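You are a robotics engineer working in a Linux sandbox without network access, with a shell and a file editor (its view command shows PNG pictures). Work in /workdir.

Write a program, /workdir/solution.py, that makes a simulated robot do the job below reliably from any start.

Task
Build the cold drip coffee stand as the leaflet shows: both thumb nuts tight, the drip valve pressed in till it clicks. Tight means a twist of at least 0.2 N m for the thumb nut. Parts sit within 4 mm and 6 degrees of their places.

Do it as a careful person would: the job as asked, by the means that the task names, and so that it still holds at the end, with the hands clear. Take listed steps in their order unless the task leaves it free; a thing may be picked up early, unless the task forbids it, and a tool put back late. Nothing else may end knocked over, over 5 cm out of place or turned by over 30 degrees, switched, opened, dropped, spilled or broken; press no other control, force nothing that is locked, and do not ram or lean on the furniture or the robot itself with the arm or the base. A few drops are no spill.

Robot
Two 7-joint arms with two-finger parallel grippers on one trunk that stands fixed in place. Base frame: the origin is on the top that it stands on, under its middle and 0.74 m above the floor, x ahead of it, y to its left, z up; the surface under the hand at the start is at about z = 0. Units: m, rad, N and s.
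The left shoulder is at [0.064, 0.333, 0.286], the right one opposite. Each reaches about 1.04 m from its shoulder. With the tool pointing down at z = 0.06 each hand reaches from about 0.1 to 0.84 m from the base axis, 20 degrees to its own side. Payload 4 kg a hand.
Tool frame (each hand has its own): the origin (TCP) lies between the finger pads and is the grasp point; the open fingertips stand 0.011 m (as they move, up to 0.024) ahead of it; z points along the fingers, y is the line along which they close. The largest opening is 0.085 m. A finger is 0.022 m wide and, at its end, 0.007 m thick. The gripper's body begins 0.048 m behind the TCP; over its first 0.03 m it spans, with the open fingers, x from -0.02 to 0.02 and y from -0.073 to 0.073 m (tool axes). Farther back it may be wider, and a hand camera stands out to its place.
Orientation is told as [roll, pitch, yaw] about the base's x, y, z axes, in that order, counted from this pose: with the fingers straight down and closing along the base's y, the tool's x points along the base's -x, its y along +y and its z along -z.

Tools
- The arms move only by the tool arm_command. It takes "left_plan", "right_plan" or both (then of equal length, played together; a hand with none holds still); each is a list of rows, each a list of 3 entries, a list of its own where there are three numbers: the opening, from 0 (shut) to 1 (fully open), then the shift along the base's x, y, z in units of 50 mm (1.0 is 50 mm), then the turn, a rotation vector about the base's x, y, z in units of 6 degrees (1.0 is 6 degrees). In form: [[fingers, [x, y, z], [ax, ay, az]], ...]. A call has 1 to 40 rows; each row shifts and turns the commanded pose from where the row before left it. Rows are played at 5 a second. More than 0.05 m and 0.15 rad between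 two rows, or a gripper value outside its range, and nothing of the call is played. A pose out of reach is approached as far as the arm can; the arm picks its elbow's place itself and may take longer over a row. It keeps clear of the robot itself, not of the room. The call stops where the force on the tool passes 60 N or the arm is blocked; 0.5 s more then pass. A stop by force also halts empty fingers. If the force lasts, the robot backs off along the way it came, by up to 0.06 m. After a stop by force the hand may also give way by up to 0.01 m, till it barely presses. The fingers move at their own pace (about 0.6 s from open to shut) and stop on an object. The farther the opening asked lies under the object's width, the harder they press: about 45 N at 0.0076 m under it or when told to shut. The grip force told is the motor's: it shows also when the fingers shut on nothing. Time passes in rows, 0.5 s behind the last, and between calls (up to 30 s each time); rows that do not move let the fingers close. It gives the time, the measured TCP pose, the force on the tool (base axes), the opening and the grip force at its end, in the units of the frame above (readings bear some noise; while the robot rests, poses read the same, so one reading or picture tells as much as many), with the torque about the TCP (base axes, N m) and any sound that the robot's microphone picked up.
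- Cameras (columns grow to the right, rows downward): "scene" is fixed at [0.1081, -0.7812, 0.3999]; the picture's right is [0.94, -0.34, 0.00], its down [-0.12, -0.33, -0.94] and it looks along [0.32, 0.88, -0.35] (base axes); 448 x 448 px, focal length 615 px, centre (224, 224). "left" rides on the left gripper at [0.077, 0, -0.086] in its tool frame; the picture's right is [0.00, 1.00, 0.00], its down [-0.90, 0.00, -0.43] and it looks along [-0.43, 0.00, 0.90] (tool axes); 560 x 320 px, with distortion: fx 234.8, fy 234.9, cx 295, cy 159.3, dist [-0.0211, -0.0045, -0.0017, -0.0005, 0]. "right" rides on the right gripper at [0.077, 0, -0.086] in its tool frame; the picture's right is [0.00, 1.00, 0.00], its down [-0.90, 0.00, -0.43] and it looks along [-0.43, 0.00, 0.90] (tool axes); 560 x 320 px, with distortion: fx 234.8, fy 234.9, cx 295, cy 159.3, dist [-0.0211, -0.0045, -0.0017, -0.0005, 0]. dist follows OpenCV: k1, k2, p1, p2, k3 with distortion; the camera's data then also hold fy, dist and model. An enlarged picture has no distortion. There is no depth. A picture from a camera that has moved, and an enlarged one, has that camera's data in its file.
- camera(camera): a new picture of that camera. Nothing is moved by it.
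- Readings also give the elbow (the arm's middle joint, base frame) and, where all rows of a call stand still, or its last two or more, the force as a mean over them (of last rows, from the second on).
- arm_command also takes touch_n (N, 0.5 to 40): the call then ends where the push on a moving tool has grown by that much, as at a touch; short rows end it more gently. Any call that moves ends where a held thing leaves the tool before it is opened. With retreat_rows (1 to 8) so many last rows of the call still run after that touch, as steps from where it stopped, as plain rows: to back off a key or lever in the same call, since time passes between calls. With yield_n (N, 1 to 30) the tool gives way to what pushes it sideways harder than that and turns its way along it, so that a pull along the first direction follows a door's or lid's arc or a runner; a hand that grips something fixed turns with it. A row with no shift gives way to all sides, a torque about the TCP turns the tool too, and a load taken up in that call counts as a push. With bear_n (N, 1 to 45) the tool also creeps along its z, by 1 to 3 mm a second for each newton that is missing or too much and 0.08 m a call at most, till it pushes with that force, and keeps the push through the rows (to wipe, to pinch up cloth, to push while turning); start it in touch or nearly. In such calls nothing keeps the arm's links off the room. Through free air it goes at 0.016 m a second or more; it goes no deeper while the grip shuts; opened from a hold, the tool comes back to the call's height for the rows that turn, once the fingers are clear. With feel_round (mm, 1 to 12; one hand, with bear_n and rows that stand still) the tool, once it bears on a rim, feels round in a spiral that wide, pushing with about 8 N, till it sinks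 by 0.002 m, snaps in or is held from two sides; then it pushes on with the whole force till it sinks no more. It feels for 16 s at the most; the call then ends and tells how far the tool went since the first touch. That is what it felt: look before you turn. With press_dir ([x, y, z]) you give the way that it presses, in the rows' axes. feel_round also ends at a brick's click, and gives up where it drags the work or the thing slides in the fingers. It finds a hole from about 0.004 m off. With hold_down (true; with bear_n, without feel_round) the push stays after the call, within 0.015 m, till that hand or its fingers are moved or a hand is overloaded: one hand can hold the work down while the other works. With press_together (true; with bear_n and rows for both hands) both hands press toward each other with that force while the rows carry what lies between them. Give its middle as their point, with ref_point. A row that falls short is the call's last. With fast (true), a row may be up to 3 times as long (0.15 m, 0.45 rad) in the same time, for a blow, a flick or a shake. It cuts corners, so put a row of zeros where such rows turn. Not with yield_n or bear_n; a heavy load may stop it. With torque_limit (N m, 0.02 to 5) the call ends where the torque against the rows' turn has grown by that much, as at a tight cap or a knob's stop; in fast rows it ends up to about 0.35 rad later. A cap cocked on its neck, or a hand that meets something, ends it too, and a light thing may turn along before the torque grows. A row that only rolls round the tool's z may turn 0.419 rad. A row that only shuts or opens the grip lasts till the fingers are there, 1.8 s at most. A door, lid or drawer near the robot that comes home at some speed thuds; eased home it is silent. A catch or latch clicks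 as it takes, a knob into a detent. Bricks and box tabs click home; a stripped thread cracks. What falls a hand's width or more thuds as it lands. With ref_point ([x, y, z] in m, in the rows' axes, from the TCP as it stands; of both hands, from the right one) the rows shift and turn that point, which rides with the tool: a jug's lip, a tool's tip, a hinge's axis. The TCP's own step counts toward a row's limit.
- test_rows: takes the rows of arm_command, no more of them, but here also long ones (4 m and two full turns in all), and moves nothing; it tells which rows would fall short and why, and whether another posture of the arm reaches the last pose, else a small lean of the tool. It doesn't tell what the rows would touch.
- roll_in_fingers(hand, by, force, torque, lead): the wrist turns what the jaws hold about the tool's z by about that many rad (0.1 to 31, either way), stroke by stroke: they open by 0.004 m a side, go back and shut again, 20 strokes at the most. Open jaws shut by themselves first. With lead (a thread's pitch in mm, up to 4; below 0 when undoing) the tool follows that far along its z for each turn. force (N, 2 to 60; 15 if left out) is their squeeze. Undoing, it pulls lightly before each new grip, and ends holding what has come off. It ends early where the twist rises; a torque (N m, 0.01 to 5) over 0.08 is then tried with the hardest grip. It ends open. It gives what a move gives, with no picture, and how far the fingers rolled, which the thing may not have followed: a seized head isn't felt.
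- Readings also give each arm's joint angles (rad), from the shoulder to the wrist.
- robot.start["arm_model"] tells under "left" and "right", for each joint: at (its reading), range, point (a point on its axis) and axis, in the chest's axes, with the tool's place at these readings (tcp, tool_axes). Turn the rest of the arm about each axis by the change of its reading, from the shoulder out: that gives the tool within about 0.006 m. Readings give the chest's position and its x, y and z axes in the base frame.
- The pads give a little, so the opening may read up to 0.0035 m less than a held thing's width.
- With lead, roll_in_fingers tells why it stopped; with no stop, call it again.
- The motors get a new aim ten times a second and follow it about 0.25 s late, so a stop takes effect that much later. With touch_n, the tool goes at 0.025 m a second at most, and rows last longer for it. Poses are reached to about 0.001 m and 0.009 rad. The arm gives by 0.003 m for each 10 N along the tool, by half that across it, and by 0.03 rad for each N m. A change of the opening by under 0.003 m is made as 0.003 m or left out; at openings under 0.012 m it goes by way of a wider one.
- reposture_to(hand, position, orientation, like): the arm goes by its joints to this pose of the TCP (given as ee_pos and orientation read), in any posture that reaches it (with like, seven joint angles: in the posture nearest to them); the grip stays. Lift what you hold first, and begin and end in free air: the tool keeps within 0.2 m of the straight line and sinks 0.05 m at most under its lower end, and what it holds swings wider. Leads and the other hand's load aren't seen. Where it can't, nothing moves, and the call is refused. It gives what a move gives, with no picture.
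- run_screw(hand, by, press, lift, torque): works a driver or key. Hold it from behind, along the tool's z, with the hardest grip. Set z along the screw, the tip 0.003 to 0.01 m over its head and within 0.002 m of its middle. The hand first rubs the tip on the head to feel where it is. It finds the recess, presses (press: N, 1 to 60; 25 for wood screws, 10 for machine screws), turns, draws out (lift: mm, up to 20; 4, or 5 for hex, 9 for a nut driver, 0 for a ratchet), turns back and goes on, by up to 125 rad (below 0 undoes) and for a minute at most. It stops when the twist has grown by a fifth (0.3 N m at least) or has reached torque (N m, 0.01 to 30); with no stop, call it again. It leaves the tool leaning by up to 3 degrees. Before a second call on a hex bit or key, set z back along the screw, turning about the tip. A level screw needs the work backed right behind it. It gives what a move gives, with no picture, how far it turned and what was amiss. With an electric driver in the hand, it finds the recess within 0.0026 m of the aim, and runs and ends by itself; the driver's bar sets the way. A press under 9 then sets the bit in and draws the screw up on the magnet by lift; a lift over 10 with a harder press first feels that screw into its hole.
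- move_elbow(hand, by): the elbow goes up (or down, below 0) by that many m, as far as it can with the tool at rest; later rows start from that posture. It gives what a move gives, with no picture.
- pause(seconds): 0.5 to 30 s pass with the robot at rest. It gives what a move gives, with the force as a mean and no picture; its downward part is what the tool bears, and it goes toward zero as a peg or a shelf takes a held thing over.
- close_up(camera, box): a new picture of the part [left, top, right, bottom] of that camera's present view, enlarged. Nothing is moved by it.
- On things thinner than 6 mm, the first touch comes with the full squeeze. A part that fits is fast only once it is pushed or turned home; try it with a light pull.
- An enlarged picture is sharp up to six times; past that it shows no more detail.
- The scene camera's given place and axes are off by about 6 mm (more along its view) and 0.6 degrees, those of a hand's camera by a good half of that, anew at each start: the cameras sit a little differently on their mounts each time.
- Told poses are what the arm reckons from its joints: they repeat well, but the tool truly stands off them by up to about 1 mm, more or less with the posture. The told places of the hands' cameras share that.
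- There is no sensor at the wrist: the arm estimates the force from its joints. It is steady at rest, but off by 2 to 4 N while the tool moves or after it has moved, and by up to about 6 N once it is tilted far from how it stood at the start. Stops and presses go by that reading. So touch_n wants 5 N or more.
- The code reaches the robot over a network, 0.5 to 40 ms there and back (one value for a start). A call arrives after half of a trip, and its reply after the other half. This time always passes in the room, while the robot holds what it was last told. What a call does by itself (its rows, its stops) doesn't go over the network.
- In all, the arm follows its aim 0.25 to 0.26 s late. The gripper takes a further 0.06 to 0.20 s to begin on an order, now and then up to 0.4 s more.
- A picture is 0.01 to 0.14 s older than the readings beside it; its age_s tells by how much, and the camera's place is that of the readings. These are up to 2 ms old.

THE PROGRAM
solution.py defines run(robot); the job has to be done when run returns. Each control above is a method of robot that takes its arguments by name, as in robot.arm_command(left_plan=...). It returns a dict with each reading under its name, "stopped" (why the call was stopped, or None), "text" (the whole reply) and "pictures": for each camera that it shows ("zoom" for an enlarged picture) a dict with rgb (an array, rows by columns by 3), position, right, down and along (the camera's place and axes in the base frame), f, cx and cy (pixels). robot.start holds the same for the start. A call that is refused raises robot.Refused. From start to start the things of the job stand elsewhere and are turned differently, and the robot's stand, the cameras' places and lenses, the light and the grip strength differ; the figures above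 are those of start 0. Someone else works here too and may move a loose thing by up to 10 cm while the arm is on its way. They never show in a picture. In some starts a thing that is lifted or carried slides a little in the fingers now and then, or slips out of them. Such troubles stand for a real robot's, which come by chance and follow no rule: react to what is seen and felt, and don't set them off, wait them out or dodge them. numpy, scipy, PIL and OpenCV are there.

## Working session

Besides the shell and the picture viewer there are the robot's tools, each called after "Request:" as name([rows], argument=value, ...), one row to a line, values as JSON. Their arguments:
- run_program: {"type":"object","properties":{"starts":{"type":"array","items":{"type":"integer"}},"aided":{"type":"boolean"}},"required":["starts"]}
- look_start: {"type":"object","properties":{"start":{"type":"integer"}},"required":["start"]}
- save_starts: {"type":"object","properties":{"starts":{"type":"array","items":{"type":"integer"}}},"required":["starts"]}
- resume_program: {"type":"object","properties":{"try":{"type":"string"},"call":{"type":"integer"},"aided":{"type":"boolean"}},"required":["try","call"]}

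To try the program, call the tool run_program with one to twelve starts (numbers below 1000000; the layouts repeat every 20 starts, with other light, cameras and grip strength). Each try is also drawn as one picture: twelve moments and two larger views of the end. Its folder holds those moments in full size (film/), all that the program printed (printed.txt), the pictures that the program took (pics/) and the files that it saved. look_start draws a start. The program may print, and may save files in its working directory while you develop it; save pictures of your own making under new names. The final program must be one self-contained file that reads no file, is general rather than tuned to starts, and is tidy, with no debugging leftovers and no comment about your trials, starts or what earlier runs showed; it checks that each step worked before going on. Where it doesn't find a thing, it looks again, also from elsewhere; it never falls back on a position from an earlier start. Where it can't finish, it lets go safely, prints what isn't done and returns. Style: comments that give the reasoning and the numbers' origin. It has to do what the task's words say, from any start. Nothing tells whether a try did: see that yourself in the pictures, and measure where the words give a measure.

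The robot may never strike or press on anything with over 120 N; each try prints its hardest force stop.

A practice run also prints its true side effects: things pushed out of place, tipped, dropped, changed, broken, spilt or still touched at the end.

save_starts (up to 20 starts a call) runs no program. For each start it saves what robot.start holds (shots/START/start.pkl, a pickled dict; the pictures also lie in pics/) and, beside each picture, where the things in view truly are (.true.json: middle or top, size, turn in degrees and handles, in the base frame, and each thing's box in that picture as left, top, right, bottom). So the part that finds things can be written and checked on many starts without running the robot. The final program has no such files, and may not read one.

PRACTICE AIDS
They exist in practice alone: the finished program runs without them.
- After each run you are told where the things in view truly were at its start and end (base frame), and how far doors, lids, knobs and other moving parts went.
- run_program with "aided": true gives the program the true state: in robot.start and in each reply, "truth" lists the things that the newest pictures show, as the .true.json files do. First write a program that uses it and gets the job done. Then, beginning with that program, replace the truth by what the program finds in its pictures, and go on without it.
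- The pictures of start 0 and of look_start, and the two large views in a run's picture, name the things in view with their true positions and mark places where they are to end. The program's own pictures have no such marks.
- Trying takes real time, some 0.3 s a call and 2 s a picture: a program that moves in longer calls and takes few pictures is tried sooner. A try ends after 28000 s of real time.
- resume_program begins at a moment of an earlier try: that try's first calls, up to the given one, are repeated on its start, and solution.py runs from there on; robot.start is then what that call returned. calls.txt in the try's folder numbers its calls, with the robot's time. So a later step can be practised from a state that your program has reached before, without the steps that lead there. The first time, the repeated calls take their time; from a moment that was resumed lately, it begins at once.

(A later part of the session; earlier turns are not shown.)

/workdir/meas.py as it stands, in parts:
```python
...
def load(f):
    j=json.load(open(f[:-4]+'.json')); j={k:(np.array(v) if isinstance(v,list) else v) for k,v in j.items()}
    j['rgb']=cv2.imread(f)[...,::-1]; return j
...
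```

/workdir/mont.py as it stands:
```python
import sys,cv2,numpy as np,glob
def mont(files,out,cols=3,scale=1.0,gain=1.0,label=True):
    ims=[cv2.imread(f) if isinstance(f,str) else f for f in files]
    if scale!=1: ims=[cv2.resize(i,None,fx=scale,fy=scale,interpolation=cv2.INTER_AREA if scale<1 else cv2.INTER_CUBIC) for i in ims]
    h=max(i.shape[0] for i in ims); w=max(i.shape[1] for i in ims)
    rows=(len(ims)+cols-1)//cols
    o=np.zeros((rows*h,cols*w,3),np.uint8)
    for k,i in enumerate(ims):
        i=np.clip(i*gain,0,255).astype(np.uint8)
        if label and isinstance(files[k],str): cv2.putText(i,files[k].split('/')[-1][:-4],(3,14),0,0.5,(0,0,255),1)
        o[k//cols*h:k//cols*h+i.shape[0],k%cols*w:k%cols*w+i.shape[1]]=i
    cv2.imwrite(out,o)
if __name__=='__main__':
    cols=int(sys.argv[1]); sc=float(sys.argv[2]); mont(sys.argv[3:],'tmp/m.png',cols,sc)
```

View /workdir/tmp/m.png

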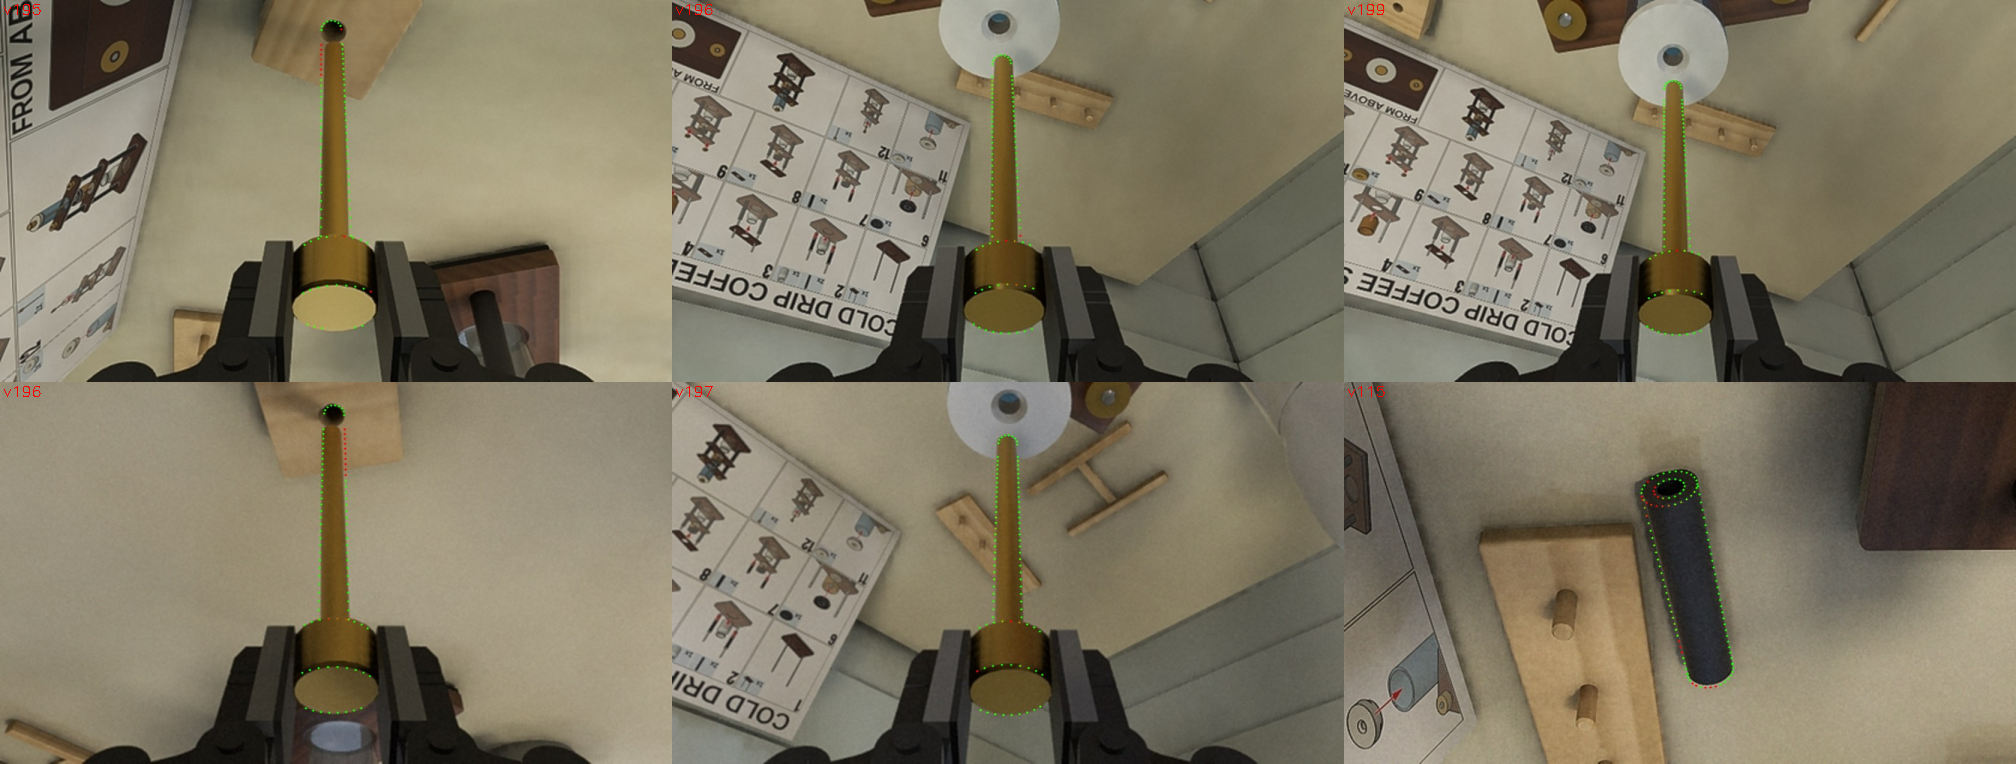

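```bash
cd /workdir; for d in runs/0{29,30,31,32,33,34}_*; do n=$(grep -c -E "left the tool" $d/notes.txt 2>/dev/null); if [ "$n" != "0" ] && [ -n "$n" ]; then echo "== $d"; grep -E "hint|trouble|SLIPPED|STEP.*False" $d/notes.txt | cut -c1-150 | head -12; fi; done; cat dv.py; cat tmp/t_plan.py; cat src/dev_drop.py
```

```text
== runs/030_start46
[104] trouble the long sleeve has slipped from the fingers
[349] trouble the right arm finds no way
== runs/030_start47
[364] STEP thumb nut False right 30.00 1.00
[483] trouble the drip valve has slipped from the fingers
== runs/030_start48
[97] trouble the long sleeve has slipped from the fingers
[132] trouble the fingers did not shut on the long sleeve
[166] trouble the fingers did not shut on the long sleeve
[198] trouble the fingers did not shut on the long sleeve
[272] trouble the fingers did not shut on the long sleeve
[352] trouble the fingers did not shut on the long sleeve
[386] trouble the fingers did not shut on the long sleeve
[465] trouble the fingers did not shut on the long sleeve
[500] trouble the fingers did not shut on the long sleeve
[534] trouble the fingers did not shut on the long sleeve
== runs/030_start51
[219] trouble the cup lid has slipped from the fingers
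[356] STEP thumb nut False left 30.00 0.82
[414] STEP thumb nut False left 20.00 1.00
== runs/032_start59
[73] trouble the short sleeve has slipped in the fingers
[153] STEP short sleeve False left 72.00 1.00
[279] STEP jug False right 35.00 1.00
== runs/032_start61
[129] trouble the grounds cup is not where it was
[172] trouble the grounds cup has slipped in the fingers
[220] STEP short sleeve False right 60.00 1.00
== runs/033_start71
[158] trouble the jug has slipped in the fingers
  hint jug 0.51 [371.76 182.37  29.  ] 90.00 90.00
[193] STEP jug False right -62.00 1.00
[303] trouble the grounds cup is not where it was
  hint grounds cup 0.45 [ 204.29 -267.29   34.  ] 0.00 0.00
[426] trouble the cup lid has slipped in the fingers
  hint cup lid 0.68 [183.26 -53.16   7.5 ] 0.00 0.00
[619] STEP thumb nut False left 30.00 0.81
[716] STEP thumb nut False left 20.00 1.00
== runs/033_start79
[186] STEP shelf False right 0.00 1.00
[262] trouble the grounds cup is not where it was
  hint grounds cup 0.46 [120.82 -21.71  34.  ] 0.00 0.00
[561] trouble the thumb nut does not show in its place
  hint thumb nut 0.57 [558.91 357.56   7.  ] 180.00 180.00
[614] trouble the thumb nut does not show in its place
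  hint thumb nut 0.43 [386.19 463.29  13.5 ] 90.00 90.00
[644] STEP thumb nut False right 135.00 0.52
[672] STEP thumb nut False left -40.00 1.00
[768] STEP thumb nut False left -40.00 1.00
[888] trouble the water tank does not show in its place
  hint water tank 0.64 [ 235.09 -381.1    27.4 ] 90.00 90.00
== runs/033_start85
[151] trouble the jug has slipped in the fingers
  hint jug 0.49 [120.58  -6.32  46.  ] 0.00 0.00
[489] trouble the short sleeve does not show in its place
  hint short sleeve 0.53 [355.87 107.4    9.5 ] 90.00 90.00
[519] STEP short sleeve False right 45.00 0.43
[582] STEP drip valve False right 50.00 0.83
[602] trouble the drip valve does not come to rest on the table
[615] trouble no hand finds room to fit the shelf
[625] trouble no hand finds room to fit the shelf
[635] trouble no hand finds room to fit the shelf
[645] trouble no hand finds room to fit the shelf
[655] trouble no hand finds room to fit the shelf
== runs/034_start81
[325] trouble the cup lid is not where it was
  hint cup lid 0.79 [ 519.32 -453.89    7.5 ] 0.00 0.00
[365] trouble the cup lid has slipped in the fingers
  hint cup lid 0.79 [ 528.58 -470.9     7.5 ] 0.00 0.00
== runs/034_start87
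[333] trouble the cup lid does not show in its place
  hint cup lid 0.65 [268.15   2.08   7.5 ] 0.00 0.00
[583] STEP thumb nut False right 30.00 1.00
== runs/034_start92
[312] trouble the cup lid is not where it was
  hint cup lid 0.81 [ 359.02 -188.57    7.5 ] 0.00 0.00
[446] trouble the short sleeve does not show in its place
  hint short sleeve 0.57 [396.84 208.83   9.5 ] 90.00 90.00
[475] trouble no hand finds room to fit the short sleeve
[500] trouble no hand finds room to fit the short sleeve
[525] trouble no hand finds room to fit the short sleeve
[550] trouble no hand finds room to fit the short sleeve
[575] trouble no hand finds room to fit the short sleeve
[600] trouble no hand finds room to fit the short sleeve
[625] trouble no hand finds room to fit the short sleeve
import glob,pickle,sys,time
exec(''.join(open(f'/workdir/src/{n}.py').read() for n in ('a_geometry','b_parts','c_vision')))
from mont import mont
np.set_printoptions(precision=3,suppress=True,linewidth=160)
KN={'stand base':BASE,'long sleeve':LONG,'short sleeve':SHORT,'stand shelf':SHELF,'coffee jug':JUG,'grounds cup':CUP,'water tank':TANK,'steel filter':FILTER,'cup lid':CUP_LID,'tank lid':TANK_LID,'thumb nut':NUT,'drip valve':VALVE}
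def truth_things(tr):
    return [Thing(KN[t['name']],standing(*t['centre'][:2],t['foot_top_z'][0],t['yaw']*DEG)) for t in tr if t['name'] in KN]
def load_run(s): return pickle.load(open(sorted(glob.glob(f'/workdir/runs/01?_start{s}/data.pkl')+glob.glob(f'/workdir/runs/009_start{s}/data.pkl'))[-1],'rb'))
def draw(view,things,screens=(),k=2,crop=True,within=1.0,gain=1.0):
    im=cv2.resize(np.clip(view.rgb[...,::-1]*gain,0,255).astype(np.uint8),None,fx=k,fy=k,interpolation=cv2.INTER_CUBIC)
    m=Match(view,things,screens,within*MM)
    uv=view.project(m.points)
    for p,q,c in zip(uv,m.found,m.clear):
        cv2.circle(im,tuple(np.round(((p+0.5)*k-0.5)*16).astype(int)),12,(0,int(255*min(1,c*1.5)),int(255*(1-c))),-1,cv2.LINE_AA,4)
    if crop and len(uv):
        a=np.maximum(((uv.min(0)-12)*k).astype(int),0); b=((uv.max(0)+12)*k).astype(int)
        im=im[a[1]:b[1],a[0]:b[0]]
    return np.ascontiguousarray(im)
def views_of(d,hand,tags):
    xs=[x for x in d['data'] if x['hand']==hand]
    mounts=[inverse(x['pose'])@camera_frame(x['pic']) for x in xs]
    M=frame([0.077,0,-0.086],Rotation.from_matrix([m[:3,:3] for m in mounts]).mean().as_matrix())
    out=[]
    for x in xs:
        if x['tag'] in tags:
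            pic=dict(x['pic'])
            if 'dist' in pic:
                K=np.array([[pic['f'],0,pic['cx']],[0,pic['f'],pic['cy']],[0,0,1]])
                pic['rgb']=cv2.undistort(pic['rgb'],K,np.array(pic['dist']))
            tool=frame(x['pose'][:3,3],camera_frame(pic)[:3,:3]@M[:3,:3].T)
            out.append(View(pic,tool@M,robot_solids(hand,tool,x['angles']))); out[-1].tag=x['tag']; out[-1].name=hand
    return out,M
def plot(sets,lims,size=700,labels=None):
    im=np.full((size,size,3),255,np.uint8)
    def px(p): return ((p[:,0]-lims[0])/(lims[1]-lims[0])*size).astype(int),(size-(p[:,1]-lims[2])/(lims[3]-lims[2])*size).astype(int)
    for t in np.arange(-4,4,0.5):
        x,y=px(np.array([[t,t]])); cv2.line(im,(x[0],0),(x[0],size),(220,220,220)); cv2.line(im,(0,y[0]),(size,y[0]),(220,220,220))
        cv2.putText(im,str(t),(x[0],size-3),0,0.4,(0,0,0)); cv2.putText(im,str(t),(2,y[0]),0,0.4,(0,0,0))
    for p,c in sets:
        for x,y in zip(*px(p)): cv2.circle(im,(int(x),int(y)),2,c,-1)
    return im

_st=pickle.load(open('/workdir/shots/0/start.pkl','rb'))
CH={h:Chain(_st,h) for h in HANDS}
def robot_solids(hand,tool,angles,width=0.085):
    front=[s.moved(tool) for s in finger_solids(width)+[s for s in hand_solids(width) if s.high[2]>-0.07]]
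    c=CH[hand]; el=c.forward(angles)[1]; wr=tool[:3,3]-c.hand*tool[:3,2]
    return front+[bar(c.shoulder/MM,el/MM,radius=55),bar(el/MM,wr/MM,radius=50),cylinder(52,0,335,60,330),cylinder(52,0,335,60,-330),cylinder(50,0,135)]
def calibrate(views,base,screens):
    ms=[]
    for v in views:
        f=fit([v],[base],screens,np.vstack([on_table(8*MM,2*DEG),[0,0,5*MM,0,0,0]]),base.pose[:3,3])
        ms.append(Match(v,[Thing(base.kind,f.moved@base.pose)],screens,0.8*MM))
        ms[-1].points=apply(inverse(f.moved),ms[-1].points)
    n=len(views); c=base.pose[:3,3]
    def res(p):
        E=motion(p[:6],np.zeros(3)); B=motion(np.array([p[6],p[7],0,0,0,p[8]]),c)
        return np.concatenate([m.residuals(motion(np.r_[p[9+3*i:12+3*i],0,0,0],c)@B,m.view.pose@E) for i,m in enumerate(ms)])
    p,err=solve(res,np.concatenate([m.share for m in ms]),np.r_[[3*MM]*3,[0.35*DEG]*3,10*MM,10*MM,3*DEG,[0.15*MM]*(3*n)],8)
    return p,err,ms,res(p)
def calibrated(s,tags=('wide','zoom','cal')):
    import os
    d=load_run(s); th=truth_things(d['truth']); out=[]
    fn=f'/workdir/tmp/cal_{s}.pkl'; E=pickle.load(open(fn,'rb')) if os.path.exists(fn) else {}
    for hand in HANDS:
        if hand not in E: E[hand]=motion(calibrate(views_of(d,hand,('cal',))[0],th[0],solids_of(th[1:]))[0][:6],np.zeros(3))
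        vs=views_of(d,hand,tags)[0]
        for v in vs: v.pose=v.pose@E[hand]
        out+=vs
    pickle.dump(E,open(fn,'wb'))
    return out,th

KK={k.name:k for k in list(KN.values())+[LEAFLET]}
def load_log(run): return {l['n']:l for l in pickle.load(open(glob.glob(f'/workdir/runs/{run}*/log.pkl')[0],'rb'))}
def logview(l):
    v=l['view']; return View(v,v['pose'],[Solid(*s) for s in v['robot']])
def logthings(l,moved=False): return [Thing(KK[n],(l['moved'] if moved else np.eye(4))@p) for n,p in l['things']]
def over(view,edges,pose,k=4,centre=None,half=(70,60),gain=1.0,col=(0,0,255)):
    """edges: list of edge arrays in the frame pose"""
    P=apply(pose,np.vstack(edges)[:,:3]); uv=view.project(P)
    c=uv.mean(0) if centre is None else view.project(np.array(centre)[None])[0]
    M=np.array([[k,0,k*(half[0]-c[0])],[0,k,k*(half[1]-c[1])]],float)
    im=cv2.warpAffine(np.clip(view.rgb[...,::-1]*gain,0,255).astype(np.uint8),M,(2*half[0]*k,2*half[1]*k),flags=cv2.INTER_CUBIC)
    for p in uv@M[:,:2].T+M[:,2]: cv2.circle(im,tuple(np.round(p*16).astype(int)),22,col,-1,cv2.LINE_AA,4)
    return im

def measure(make,q0,prior,obs,pose_sd=(0.4,0.4,0.4),rounds=3,within=1.0,solids=None):
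    """make(q)->(edges,walls); obs: list of (view,pose,screens)"""
    q=np.array(q0,float); n=len(q); poses=[o[1] for o in obs]
    def K(q):
        k=Kind.__new__(Kind); k.edges,k.walls=make(q); k.solids=solids or []; k.see_through=not solids; return k
    def pts(q,v,P):
        rows=K(q).contour(apply(inverse(P),v.pose[:3,3])); return rows
    off=np.zeros((len(obs),3))
    for it in range(rounds):
        A=[];b=[];sup=[]
        for i,(v,P0,scr) in enumerate(obs):
            P=shifted(P0,off[i]*MM); rows=pts(q,v,P); eid=np.concatenate([[k]*len(r) for k,r in enumerate(rows)]); R=np.vstack(rows)
            X=apply(P,R[:,:3]); T=R[:,3:]@P[:3,:3].T
            al=(v.project(X+1e-4*T)-v.project(X))/1e-4
            ok=v.shows(X,scr,[s.moved(P) for s in solids or []])&(np.linalg.norm(al,axis=1)>0.15*v.scale(X))
            nr=unit(al)[:,::-1]*[1,-1]
            if ok.sum()<5: continue
            f,c=v.edges_near(X[ok],nr[ok],within*MM*(1 if it<rounds-1 else 0.6)); uv=v.project(X[ok])
            r=((uv-f)*nr[ok]).sum(1); J=np.zeros((ok.sum(),n+3*len(obs)))
            for k in range(n):
                d=np.zeros(n); d[k]=1e-4; R2=np.vstack(pts(q+d,v,P))
                if len(R2)==len(R): J[:,k]=((v.project(apply(P,R2[ok,:3]))-uv)*nr[ok]).sum(1)/1e-4
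            for k in range(3): J[:,n+3*i+k]=((v.project(X[ok]+np.eye(3)[k]*1e-6)-uv)*nr[ok]).sum(1)/1e-3
            w=c/np.hypot(0.4,0.2*MM*v.scale(X[ok])); w=w*np.sqrt(np.minimum(1,6/np.bincount(eid[ok])[eid[ok]])/(1+(w*r/1.5)**2))
            A.append(J*w[:,None]); b.append(r*w); sup.append(np.c_[eid[ok],c])
        A=np.vstack(A); b=np.concatenate(b); sd=np.r_[prior,np.tile(pose_sd,len(obs))]; x0=np.r_[q-q0,off.ravel()]
        C=np.linalg.inv(A.T@A+np.diag(1/sd**2)); dx=-C@(A.T@b+x0/sd**2); q=q+dx[:n]; off+=dx[n:].reshape(-1,3)
    s=np.vstack(sup)
    print('q',q,'\nerr',np.sqrt(np.diag(C))[:n],'\nclear per edge',np.array([s[s[:,0]==k,1].mean() if (s[:,0]==k).any() else 0 for k in range(int(s[:,0].max())+1)]),'\noff mean',off.mean(0),'sd',off.std(0))
    return q,[shifted(o[1],d*MM) for o,d in zip(obs,off)]
def prof(pts): return [(a[0],a[1],b[0],b[1],0) for a,b in zip(pts,pts[1:])]
TN={v.name:k for k,v in KN.items()}
def true_obs(run,name,tags=('locate','in_hand'),maxtilt=0):
    out=[]
    for fn in sorted(glob.glob(f'/workdir/runs/{run}*/log.pkl')):
      for l in pickle.load(open(fn,'rb')):
        if l['tag'] in tags and l['things'][0][0]==name:
            P=l['things'][0][1]; t=[x for x in l['truth']['last'] or [] if x['name']==TN[name]]
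            if not t: continue
            t=min(t,key=lambda x:np.linalg.norm(np.array(x['centre'])-P[:3,3]))
            if t['tilt']>maxtilt: continue
            Q=standing(*t['centre'][:2],t['foot_top_z'][0],yaw_of(l['moved']@P))
            out.append((logview(l),Q,[Solid(*s) for s in l['screens']])); out[-1][0].n=(fn.split('/')[-2],l['n'])
    return out
exec(open('/workdir/tmp/off.py').read())
EDGES={5:0.7,12:0.7,11:0.75,14:0.75,17:0.74}
def world(s):
    fn=f'/workdir/tmp/world_{s}.pkl'
    if not os.path.exists(fn):
        vs,th=calibrated(s,('wide','zoom')); found=[]
        fixed=[cylinder(52,0,335,60,330),cylinder(52,0,335,60,-330),cylinder(50,0,135)]; tab=table_top(vs)
        for kind in (BASE,LEAFLET,*KIT): found.append(max(detect(vs,kind,frame(UP*kind.rest),tab,found,fixed),key=lambda p:p[0])[1])
        pickle.dump([(t.kind.name,t.pose) for t in found],open(fn,'wb'))
    return [Thing(KK[n],p) for n,p in pickle.load(open(fn,'rb'))]
def jump(arm,T):
    if arm.load: arm.load.pose=T@inverse(arm.pose)@arm.load.pose
    arm.pose=arm.aim=T; arm.angles=arm.chain.angles(T); arm.elbow=arm.chain.forward(arm.angles)[1]
def follow(arm,legs,opening=None):
    jump(arm,legs[-1][-1])
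    if opening is not None: arm.width=opening
    return dict(stopped=None)
Arm.grip=lambda a,o:setattr(a,'width',o); Arm.follow=follow; Arm.straighten=lambda a:None
def bench(s):
    th=world(s); b=Builder(R0); b.base,b.leaflet,*b.loose=th
    b.holders=[x.moved(t.pose) for t in b.loose for x in HOLDERS.get(t.kind,[])]
    for a in b.arms: jump(a,a.home)
    b.deck=DECK; b.place_wall(EDGES.get(s%20,0.8))
    return b
def simulate(b,tag):
    txt=''; t0=time.time()
    for step in STEPS:
        final=False
        for _ in range(8):
            t1=time.time()
            try:
                m=b.next_move(step); final=m.final
                txt+=f' {m.part.kind.name[:5]}{"" if final else "~"}:{m.arm.name[0]}{np.arcsin(m.hold.grip[0,2])/DEG:.0f}'+('' if m.merit>=0.6 else f'({m.pick.merit:.2f},{m.put.merit:.2f})')+(f'[{time.time()-t1:.0f}s]' if time.time()-t1>8 else '')
                a=m.arm; b.park(a.other); b.travel(a,m.pick.above,m.hold.opening); jump(a,m.pick.pose); a.load=m.part; a.hold=m.hold; a.width=m.hold.width; jump(a,m.pick.above)
                b.travel(a,m.put.above); jump(a,m.put.pose); a.load=None; a.width=m.hold.release; jump(a,m.put.above)
                m.part.pose=m.goal
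            except Trouble as e:
                txt+=f' !!{step.kind.name}: {e}'; final=True
                for a in b.arms: a.load=None; jump(a,a.home)
                part=[t for t in b.loose if t.kind is step.kind][0]; part.pose=b.goal(step); b.loose.remove(part); b.fitted.append(part); break
            if final:
                b.loose.remove(m.part); b.fitted.append(m.part); break
    try: [b.park(a) for a in b.arms]
    except Trouble as e: txt+=f' !!park {e}'
    print(tag,round(time.time()-t0),txt,flush=True)
def random_bench(seed):
    rng=np.random.default_rng(seed); W=[world(s) for s in range(20,40)]; b=bench(20)
    groups=[(BASE,),(LEAFLET,),(SHELF,),(LONG,SHORT),(VALVE,),(TANK,),(CUP,),(NUT,),(NUT,),(CUP_LID,),(TANK_LID,),(FILTER,),(JUG,)]
    while True:
        th=[]; sol=[a.foot() for a in b.arms]+POST[:2]; hol=[]
        for g in groups:
            for _ in range(60):
                ts=[t for t in W[rng.integers(20)] if t.kind in g]
                if g==(NUT,): ts=[ts[rng.integers(2)]]
                M=motion(np.r_[rng.normal(0,0.012 if g==(LEAFLET,) else 0.025,2),0,0,0,rng.uniform(-3,3) if g==(BASE,) else rng.normal(0,0.02 if g==(LEAFLET,) else 0.15)],ts[0].pose[:3,3])
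                ts=[Thing(t.kind,M@t.pose) for t in ts]; hs=[x.moved(t.pose) for t in ts for x in HOLDERS.get(t.kind,[])]
                pts=np.vstack([t.skin() for t in ts]+[h.skin() for h in hs])
                if gap_between(pts,[s.filled() for s in sol])>0.02 and (g==(LEAFLET,) or pts[:,0].min()>0.02): break
            else: break
            th+=ts; hol+=hs; sol+=solids_of(ts)+hs
        else: break
    b.base,b.leaflet,*b.loose=th; b.holders=hol
    return b
if __name__=='__main__':
    for s in map(int,sys.argv[1:]): simulate(bench(s) if s<100 else random_bench(s),s)

def _truth(part):
    names={'long sleeve':'long sleeve','short sleeve':'short sleeve','shelf':'stand shelf','jug':'coffee jug','filter':'steel filter'}
    t=[x for x in TRUTH.get('last') or [] if x['name']==names.get(part.kind.name,part.kind.name)]
    return [((np.array(x['centre'])/MM).round().tolist(),x['tilt']) for x in t]
def _drops(b,robot):
    rng=np.random.default_rng(int(abs(robot.start['left_ee_pos'][0]*1e4+robot.start['right_ee_pos'][1]*1e7+robot.start['pictures']['left']['rgb'].sum())))
    kinds=[LONG,SHORT,VALVE,TANK,CUP,JUG,FILTER,CUP_LID,TANK_LID,NUT,SHELF]
    p=np.array([2,2,2,1.3,1.3,1.3,1.5,.7,.7,1.2,1]); _review=Bench.sweeps
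    for n,k in enumerate(rng.choice(len(kinds),NDROPS,replace=False,p=p/p.sum())):
        part=[t for t in b.loose if t.kind is kinds[k]][0]; note('STATE',b,100+n)
        def drop():
            move=b.plan_aside(part) if part.kind is not VALVE else b.plan([part],[standing(0.35,0.03,0.2)],False)
            if not move: raise Trouble('no pick')
            b.pick(move); b.carry(move); arm=move.arm
            arm.line(shifted(arm.aim,UP*rng.uniform(0,0.1)*(part.kind is not VALVE)))
            a=rng.uniform(0,6.3); d=np.array([np.cos(a),np.sin(a),0])*0.02
            arm.load=None; part.pose=NOWHERE
            arm.play([motion(np.r_[d*i,arm.aim[:3,1]*0.04*i],arm.aim[:3,3])@arm.aim for i in (1,2,3)],FULL_OPEN,still=3); b.move=None
        def back():
            if part.pose is NOWHERE: b.review()
            for _ in range(4):
                c=part.middle()/MM; t=sorted(_truth(part),key=lambda x:np.linalg.norm(c-x[0]))[:1]
                both(' ',part.kind.name,c.round().tolist(),round(lean_of(part.pose)/DEG),'true',t)
                if is_upright(part.pose): return
                if part.kind is VALVE:
                    move=b.plan_toward([part],[standing(0.35,0.03,0.235)],True); b.pick(move); b.carry(move); b.in_hand(move.arm)
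                    both('  held',(part.middle()/MM).round(1).tolist(),round(lean_of(part.pose)/DEG,1),_truth(part))
                    b.set_down(b.plan_aside(part)); b.look_round(part); both('  laid',(part.middle()/MM).round().tolist(),_truth(part)); return
                move=b.plan_righting(part)
                if not move: raise Trouble('no righting')
                note("STEP", move.part.kind.name, move.final, move.arm.name, np.round(np.arctan2(move.hold.grip[0, 2], -move.hold.grip[2, 2]) / DEG), move.merit)
                b.pick(move); b.set_down(move); b.look_round(part)
        try: b.persist(drop); b.persist(back)
        except Trouble as e:
            both('FAILED',part.kind.name,e); b.leave(); b.loose.remove(part)
PROBE=_drops; NDROPS=3; ATTEMPTS=2
```

```bash
cd /workdir; grep -v -E "posture|elbow|repost|  there" runs/034_start105/notes.txt | sed -n '/== state 9/,/== state 10/p' | cut -c1-200; python3 - <<'E'
import json,glob
t=json.load(open(glob.glob('/workdir/shots/32/pics/*scene.true.json')[0]))
for x in (t if isinstance(t,list) else t['things']): print({k:v for k,v in x.items() if k not in('box',)})
E
```

```text
== state 9 at call 471
[471] STEP shelf True right 20.00 0.84
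  #134 locate shelf: sup 0.72 n 164 shift [-0.85 -0.65  0.  ] turn [ 0.    0.   -0.11] 
  settle [-0.07 -0.39  0.26] [0.13 0.15 0.21]
  settle [ 0.33  0.11 -0.14] [ 0.04 -0.55 -0.33]
  settle [-0.57 -0.39 -0.04] [-0.12  0.4   0.06]
  lower 131.48 False [  -0.57   -0.09 -132.24] [-1.  -0.2  1.2]
  #135 locate shelf: sup 0.81 n 211 shift [0.58 0.09 0.  ] turn [ 0.    0.   -0.08] 
  grip 56.00 [-1.3 -0.3  1.1]
  #136 held shelf: sup 0.77 n 189 shift [ 0.19 -0.02 -0.34] turn [-0.   -0.02 -0.  ] 
  #137 held shelf: sup 0.79 n 189 shift [ 0.19 -0.03 -0.48] turn [ 0.   -0.02 -0.  ] 
  #138 locate base+: sup 0.77 n 46 shift [-0.23 -0.11 -0.11] turn [-0.02  0.01 -0.02] 
  #139 locate base: sup 0.85 n 33 shift [0.11 0.05 0.03] turn [-0.   -0.    0.01] 
  settle [ 0.04  0.29 -0.32] [-0.3   0.13 -0.15]
  settle [-0.06  0.19 -0.22] [ 0.15 -0.29  0.47]
  settle [ 0.44 -0.11  0.18] [-0.2   0.08 -0.11]
  #140 held shelf: sup 0.81 n 189 shift [ 0.17 -0.07 -0.47] turn [ 0.    0.07 -0.  ] 
  #141 locate base: sup 0.71 n 19 shift [0.3  0.07 0.11] turn [-0.   -0.01  0.01] 
  settle [-0.28 -0.14  0.13] [ 0.47  0.09 -0.18]
  settle [-0.28 -0.04  0.03] [-0.21  0.18 -0.13]
  settle [ 0.52 -0.14  0.33] [ 0.05 -0.14  0.29]
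  lower 10.35 False [  0.02  -0.64 -10.17] [-3.1 -0.3  1.1]
  lower 16.85 False [  0.32  -0.24 -16.82] [-1.8 -0.4  1.2]
  lower 9.85 True [ 0.42  0.06 -4.48] [-1.1  1.   0.9]
  lower 5.35 True [0.52 0.06 0.  ] [-1.4  0.7 -0.6]
  seat -0.68 [0.53 0.19]
  #143 inspect stand+: sup 0.76 n 884 shift [-0.01 -0.28 -0.4 ] turn [-0.08  0.05  0.06] views 2
  #145 inspect shelf: sup 0.80 n 504 shift [ 0.17  0.42 -1.18] turn [0. 0. 0.] views 2
== state 10 at call 516Traceback (most recent call last):
  File "<stdin>", line 2, in <module>
IndexError: list index out of range
```

```bash
cd /workdir; grep -v -E "posture|elbow|repost|  there" runs/034_start105/notes.txt | sed -n '/== state 3/,/== state 4/p' | cut -c1-200; ls shots | head -50 | tr '\n' ' '; python3 - <<'E'
import json,glob
t=json.load(open(glob.glob('/workdir/shots/*/pics/*scene.true.json')[0]))
for x in (t if isinstance(t,list) else t['things']): print({k:v for k,v in x.items() if k not in('box',)})
E
```

```text
== state 3 at call 179
[179] STEP shelf False left 35.00 0.65
  #39 locate shelf: sup 0.70 n 224 shift [-0.04 -0.77  0.  ] turn [ 0.    0.   -0.21] 
  settle [ 0.29 -0.35  0.51] [-0.29 -0.06  0.1 ]
  settle [-0.31  0.25 -0.59] [ 0.28 -0.13  0.1 ]
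  settle [-0.31  0.15  0.31] [ 0.22 -0.12  0.1 ]
  lower 128.55 False [   0.19    0.85 -127.19] [ 0.2 -0.1  3.7]
  #40 locate shelf: sup 0.79 n 224 shift [0.07 0.11 0.  ] turn [0.   0.   0.11] 
  grip 56.00 [ 0.8 -1.   3.9]
  #41 held shelf: sup 0.78 n 204 shift [ 0.53 -0.15 -0.  ] turn [ 0.    0.06 -0.  ] 
  #42 held shelf: sup 0.76 n 204 shift [ 0.57 -0.13 -0.05] turn [-0.    0.15 -0.  ] 
  settle [ 0.43 -0.02 -0.57] [ 0.13 -0.14 -0.32]
  settle [ 0.33 -0.02  0.23] [-0.27  0.24  0.17]
  settle [ 0.23 -0.02 -0.07] [-0.04 -0.14  0.2 ]
  lower 137.62 False [  -0.57   -0.22 -137.07] [-0.3 -0.2  3. ]
  lower 9.62 True [-0.27  0.18 -4.15] [ 0.3 -1.1  3.8]
  lower 4.92 True [-0.17  0.08  0.  ] [ 0.2 -0.7  3.6]
  #43 held shelf: sup 0.79 n 204 shift [ 0.45 -0.36 -0.03] turn [-0.   0.2 -0. ] 
[206] STEP shelf True left 0.00 0.68
  #44 locate shelf: sup 0.79 n 224 shift [ 0.09 -0.59  0.  ] turn [ 0.    0.   -0.31] 
  settle [-0.12 -0.21  0.12] [0.29 0.17 0.01]
  settle [-0.12 -0.21  0.12] [-0.12 -0.11  0.01]
  lower 139.93 False [   0.18    0.29 -140.08] [-1.  -1.3  0.5]
  #45 locate shelf: sup 0.75 n 170 shift [0.19 0.21 0.  ] turn [ 0.  0. -0.] 
  grip 56.00 [ 0.1 -0.7  0.2]
  #46 held shelf: sup 0.71 n 152 shift [ 0.26 -0.17 -0.52] turn [-0.   -0.08 -0.  ] 
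  #47 held shelf: sup 0.76 n 152 shift [ 0.01 -0.08 -0.38] turn [ 0.   -0.11  0.  ] 
  #48 locate base+: sup 0.79 n 30 shift [ 0.59 -0.9   0.02] turn [-0.01 -0.03 -0.21] 
  #49 locate base: sup 0.76 n 130 shift [-0.97  0.05  0.17] turn [-0.06  0.06  0.2 ] 
  settle [ 0.08 -0.05 -0.06] [-0.05 -0.1  -0.24]
  settle [ 0.18 -0.05 -0.26] [-0.05 -0.1   0.22]
  settle [-0.52  0.55  0.74] [-0.03 -0.05 -0.24]
  #50 held shelf: sup 0.76 n 152 shift [-0.02 -0.03 -0.37] turn [ 0.   -0.07 -0.  ] 
  #51 locate base: sup 0.77 n 71 shift [-3.28  0.15  0.  ] turn [0. 0. 0.] 
  settle [ 0.52 -0.19 -0.27] [0.36 0.08 0.22]
  settle [-0.18  0.51 -0.27] [-0.38  0.14 -0.3 ]
  settle [-0.08 -0.19  0.03] [0.34 0.03 0.22]
  lower 10.10 True [ 0.62 -0.69 -4.37] [ 0.  -0.8  2.3]
  lower 5.70 True [ 0.42 -0.59  0.  ] [ 0.1 -1.3  2.2]
  #53 held shelf: sup 0.77 n 152 shift [ 0.02 -0.05 -0.39] turn [-0.   -0.05  0.  ] 
  seat 121.67 [ 0.34 -0.49]
  RETRY shelf 121.67
  #54 held shelf: sup 0.76 n 152 shift [-0.03 -0.05 -0.34] turn [ 0.   -0.06  0.  ] 
  #55 locate base: sup 0.62 n 62 shift [-0.23 -0.1   0.12] turn [-0.02  0.03  0.06] 
  settle [-0.13  0.63 -0.34] [-0.15 -0.31  0.16]
  settle [-0.43 -0.47  0.06] [ 0.    0.38 -0.35]
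  settle [0.47 0.33 0.16] [-0.15 -0.31  0.16]
  lower 10.04 True [ 0.37  0.33 -4.34] [ 0.1 -0.4  1.4]
  lower 5.54 True [0.27 0.33 0.  ] [-0.6 -0.5  0.6]
  #57 held shelf: sup 0.77 n 152 shift [ 0.02 -0.06 -0.41] turn [ 0.   -0.13  0.  ] 
  seat 121.55 [0.25 0.29]
  RETRY shelf 121.55
  #58 held shelf: sup 0.77 n 152 shift [-0.05 -0.03 -0.37] turn [-0.   -0.12  0.  ] 
  #59 locate base: sup 0.77 n 63 shift [ 0.31 -0.13  0.12] turn [-0.01 -0.    0.05] 
  settle [-0.14  0.21 -0.97] [-0.05 -0.1   0.11]
  settle [-0.14  0.11  0.13] [-0.05 -0.1   0.11]
  lower 10.09 True [-0.04 -0.09 -4.37] [-0.3 -0.5  2.3]
  lower 5.59 True [-0.14  0.01 -0.1 ] [-0.5  0.1  2. ]
  #61 held shelf: sup 0.79 n 152 shift [-0.04 -0.04 -0.4 ] turn [-0.   -0.12  0.  ] 
  seat 121.46 [-0.12 -0.03]
  RETRY shelf 121.46
  #62 held shelf: sup 0.78 n 152 shift [-0.03 -0.04 -0.37] turn [-0.   -0.15  0.  ] 
  #63 locate base: sup 0.79 n 62 shift [-0.17 -0.12  0.03] turn [-0.01  0.02  0.01] 
  settle [-0.17 -0.27  0.43] [-0.03 -0.07  0.11]
  settle [-0.17 -0.17  0.33] [-0.03 -0.07  0.11]
  settle [ 0.73  0.53 -0.97] [-0.03 -0.07  0.11]
  lower 9.00 True [-0.97  0.33 -6.27] [-1.  -0.6  0.8]
  lower 3.70 False [-1.27  0.23 -3.3 ] [-1.  -0.6  1.1]
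  lower 112.44 False [  -1.37    0.53 -112.6 ] [-1.4 -0.5  1.4]
  lower 9.44 True [-1.27  0.53 -3.86] [-1.  -0.5  0. ]
  lower 5.74 True [-1.37  0.53  0.  ] [-1.3 -0.8  1.6]
  seat -0.30 [-1.37  0.48]
  #65 inspect stand+: sup 0.69 n 1044 shift [-3.73  0.73  0.  ] turn [ 0.    0.   -0.14] views 2
  #67 inspect shelf: sup 0.73 n 475 shift [ 0.83 -0.01 -0.8 ] turn [0. 0. 0.] views 2
== state 4 at call 271
0 1 10 11 12 13 14 15 16 17 18 19 2 3 4 5 6 7 8 9 {'name': 'stand base', 'centre': [0.199, -0.014, 0.132], 'size': [0.19, 0.11, 0.264], 'yaw': -174.0, 'tilt': 0, 'foot_top_z': [0.0, 0.264]}
{'name': 'long sleeve', 'centre': [0.439, 0.443, 0.07], 'size': [0.019, 0.019, 0.12], 'yaw': -76.0, 'tilt': 0, 'foot_top_z': [0.01, 0.13]}
{'name': 'short sleeve', 'centre': [0.463, 0.346, 0.053], 'size': [0.019, 0.019, 0.085], 'yaw': -76.0, 'tilt': 0, 'foot_top_z': [0.01, 0.095]}
{'name': 'stand shelf', 'centre': [0.238, 0.394, 0.017], 'size': [0.176, 0.056, 0.01], 'yaw': -67.0, 'tilt': 0, 'foot_top_z': [0.012, 0.022]}
{'name': 'long sleeve', 'centre': [0.451, 0.395, 0.07], 'size': [0.019, 0.019, 0.12], 'yaw': -76.0, 'tilt': 0, 'foot_top_z': [0.01, 0.13]}
{'name': 'short sleeve', 'centre': [0.475, 0.298, 0.053], 'size': [0.019, 0.019, 0.085], 'yaw': -76.0, 'tilt': 0, 'foot_top_z': [0.01, 0.095]}
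{'name': 'stand shelf', 'centre': [0.321, 0.43, 0.017], 'size': [0.176, 0.056, 0.01], 'yaw': -67.0, 'tilt': 0, 'foot_top_z': [0.012, 0.022]}
{'name': 'coffee jug', 'centre': [0.318, 0.106, 0.046], 'size': [0.058, 0.058, 0.092], 'yaw': 54.0, 'tilt': 0, 'foot_top_z': [0.0, 0.092]}
{'name': 'grounds cup', 'centre': [0.28, 0.201, 0.034], 'size': [0.055, 0.055, 0.068], 'yaw': -85.0, 'tilt': 0, 'foot_top_z': [0.0, 0.068]}
{'name': 'water tank', 'centre': [0.582, -0.146, 0.051], 'size': [0.055, 0.055, 0.101], 'yaw': 30.0, 'tilt': 0, 'foot_top_z': [0.0, 0.101]}
{'name': 'steel filter', 'centre': [0.122, 0.161, 0.023], 'size': [0.046, 0.046, 0.045], 'yaw': 101.0, 'tilt': 0, 'foot_top_z': [0.0, 0.045]}
{'name': 'cup lid', 'centre': [0.355, -0.293, 0.008], 'size': [0.055, 0.055, 0.015], 'yaw': 51.0, 'tilt': 0, 'foot_top_z': [0.0, 0.015]}
{'name': 'tank lid', 'centre': [0.434, 0.014, 0.008], 'size': [0.055, 0.055, 0.015], 'yaw': -176.0, 'tilt': 0, 'foot_top_z': [0.0, 0.015]}
{'name': 'thumb nut', 'centre': [0.455, 0.21, 0.007], 'size': [0.027, 0.027, 0.014], 'yaw': -69.0, 'tilt': 0, 'foot_top_z': [0.0, 0.014]}
{'name': 'drip valve', 'centre': [0.43, -0.125, 0.066], 'size': [0.022, 0.022, 0.122], 'yaw': -85.0, 'tilt': 1, 'foot_top_z': [0.005, 0.127]}
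{'name': 'leaflet', 'centre': [0.635, 0.171, 0.133], 'size': [0.42, 0.193, 0.265], 'yaw': -89.0, 'tilt': 0, 'foot_top_z': [0.0, 0.265]}
```

```bash
cd /workdir; python3 mont.py 2 0.8 runs/034_start105/v049.jpg runs/034_start105/v051.jpg runs/034_start105/v052.jpg runs/034_start105/v059.jpg; grep -h -E "locate base: " runs/03[234]*/notes.txt | awk '{gsub(/\[|\]/," "); for(i=1;i<=NF;i++) if($i=="shift"){ if ($(i+1)^2+$(i+2)^2>1.7) print}}' | cut -c1-120; grep -c "locate base: " runs/03[234]*/notes.txt | awk -F: '{s+=$2} END{print s}'; grep RETRY runs/03[234]*/notes.txt
```

```text
  #46 locate base: sup 0.82 n 64 shift  -1.36 -0.32  0.04  turn  -0.    0.09 -0.06  
  #124 locate base: sup 0.53 n 12 shift  -1.81 -3.79  0.    turn  0. 0. 0.  
  #115 locate base: sup 0.71 n 60 shift  -2.67  2.8   0.    turn  0. 0. 0.  
  #119 locate base: sup 0.71 n 62 shift  -1.94  1.91  0.    turn  0. 0. 0.  
  #127 locate base: sup 0.67 n 62 shift  -1.04  0.79 -0.15  turn   0.01  0.   -0.    
  #51 locate base: sup 0.77 n 71 shift  -3.28  0.15  0.    turn  0. 0. 0.  
429
runs/033_start85/notes.txt:  RETRY shelf 7.07
runs/033_start85/notes.txt:  RETRY shelf 7.03
runs/033_start85/notes.txt:  RETRY shelf 121.30
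runs/033_start85/notes.txt:  RETRY shelf 6.47
runs/033_start97/notes.txt:  RETRY short sleeve 65.69
runs/033_start97/notes.txt:  RETRY short sleeve 72.75
runs/033_start97/notes.txt:  RETRY short sleeve 109.68
runs/033_start97/notes.txt:  RETRY short sleeve 72.14
runs/034_start105/notes.txt:  RETRY shelf 121.67
runs/034_start105/notes.txt:  RETRY shelf 121.55
runs/034_start105/notes.txt:  RETRY shelf 121.46
```

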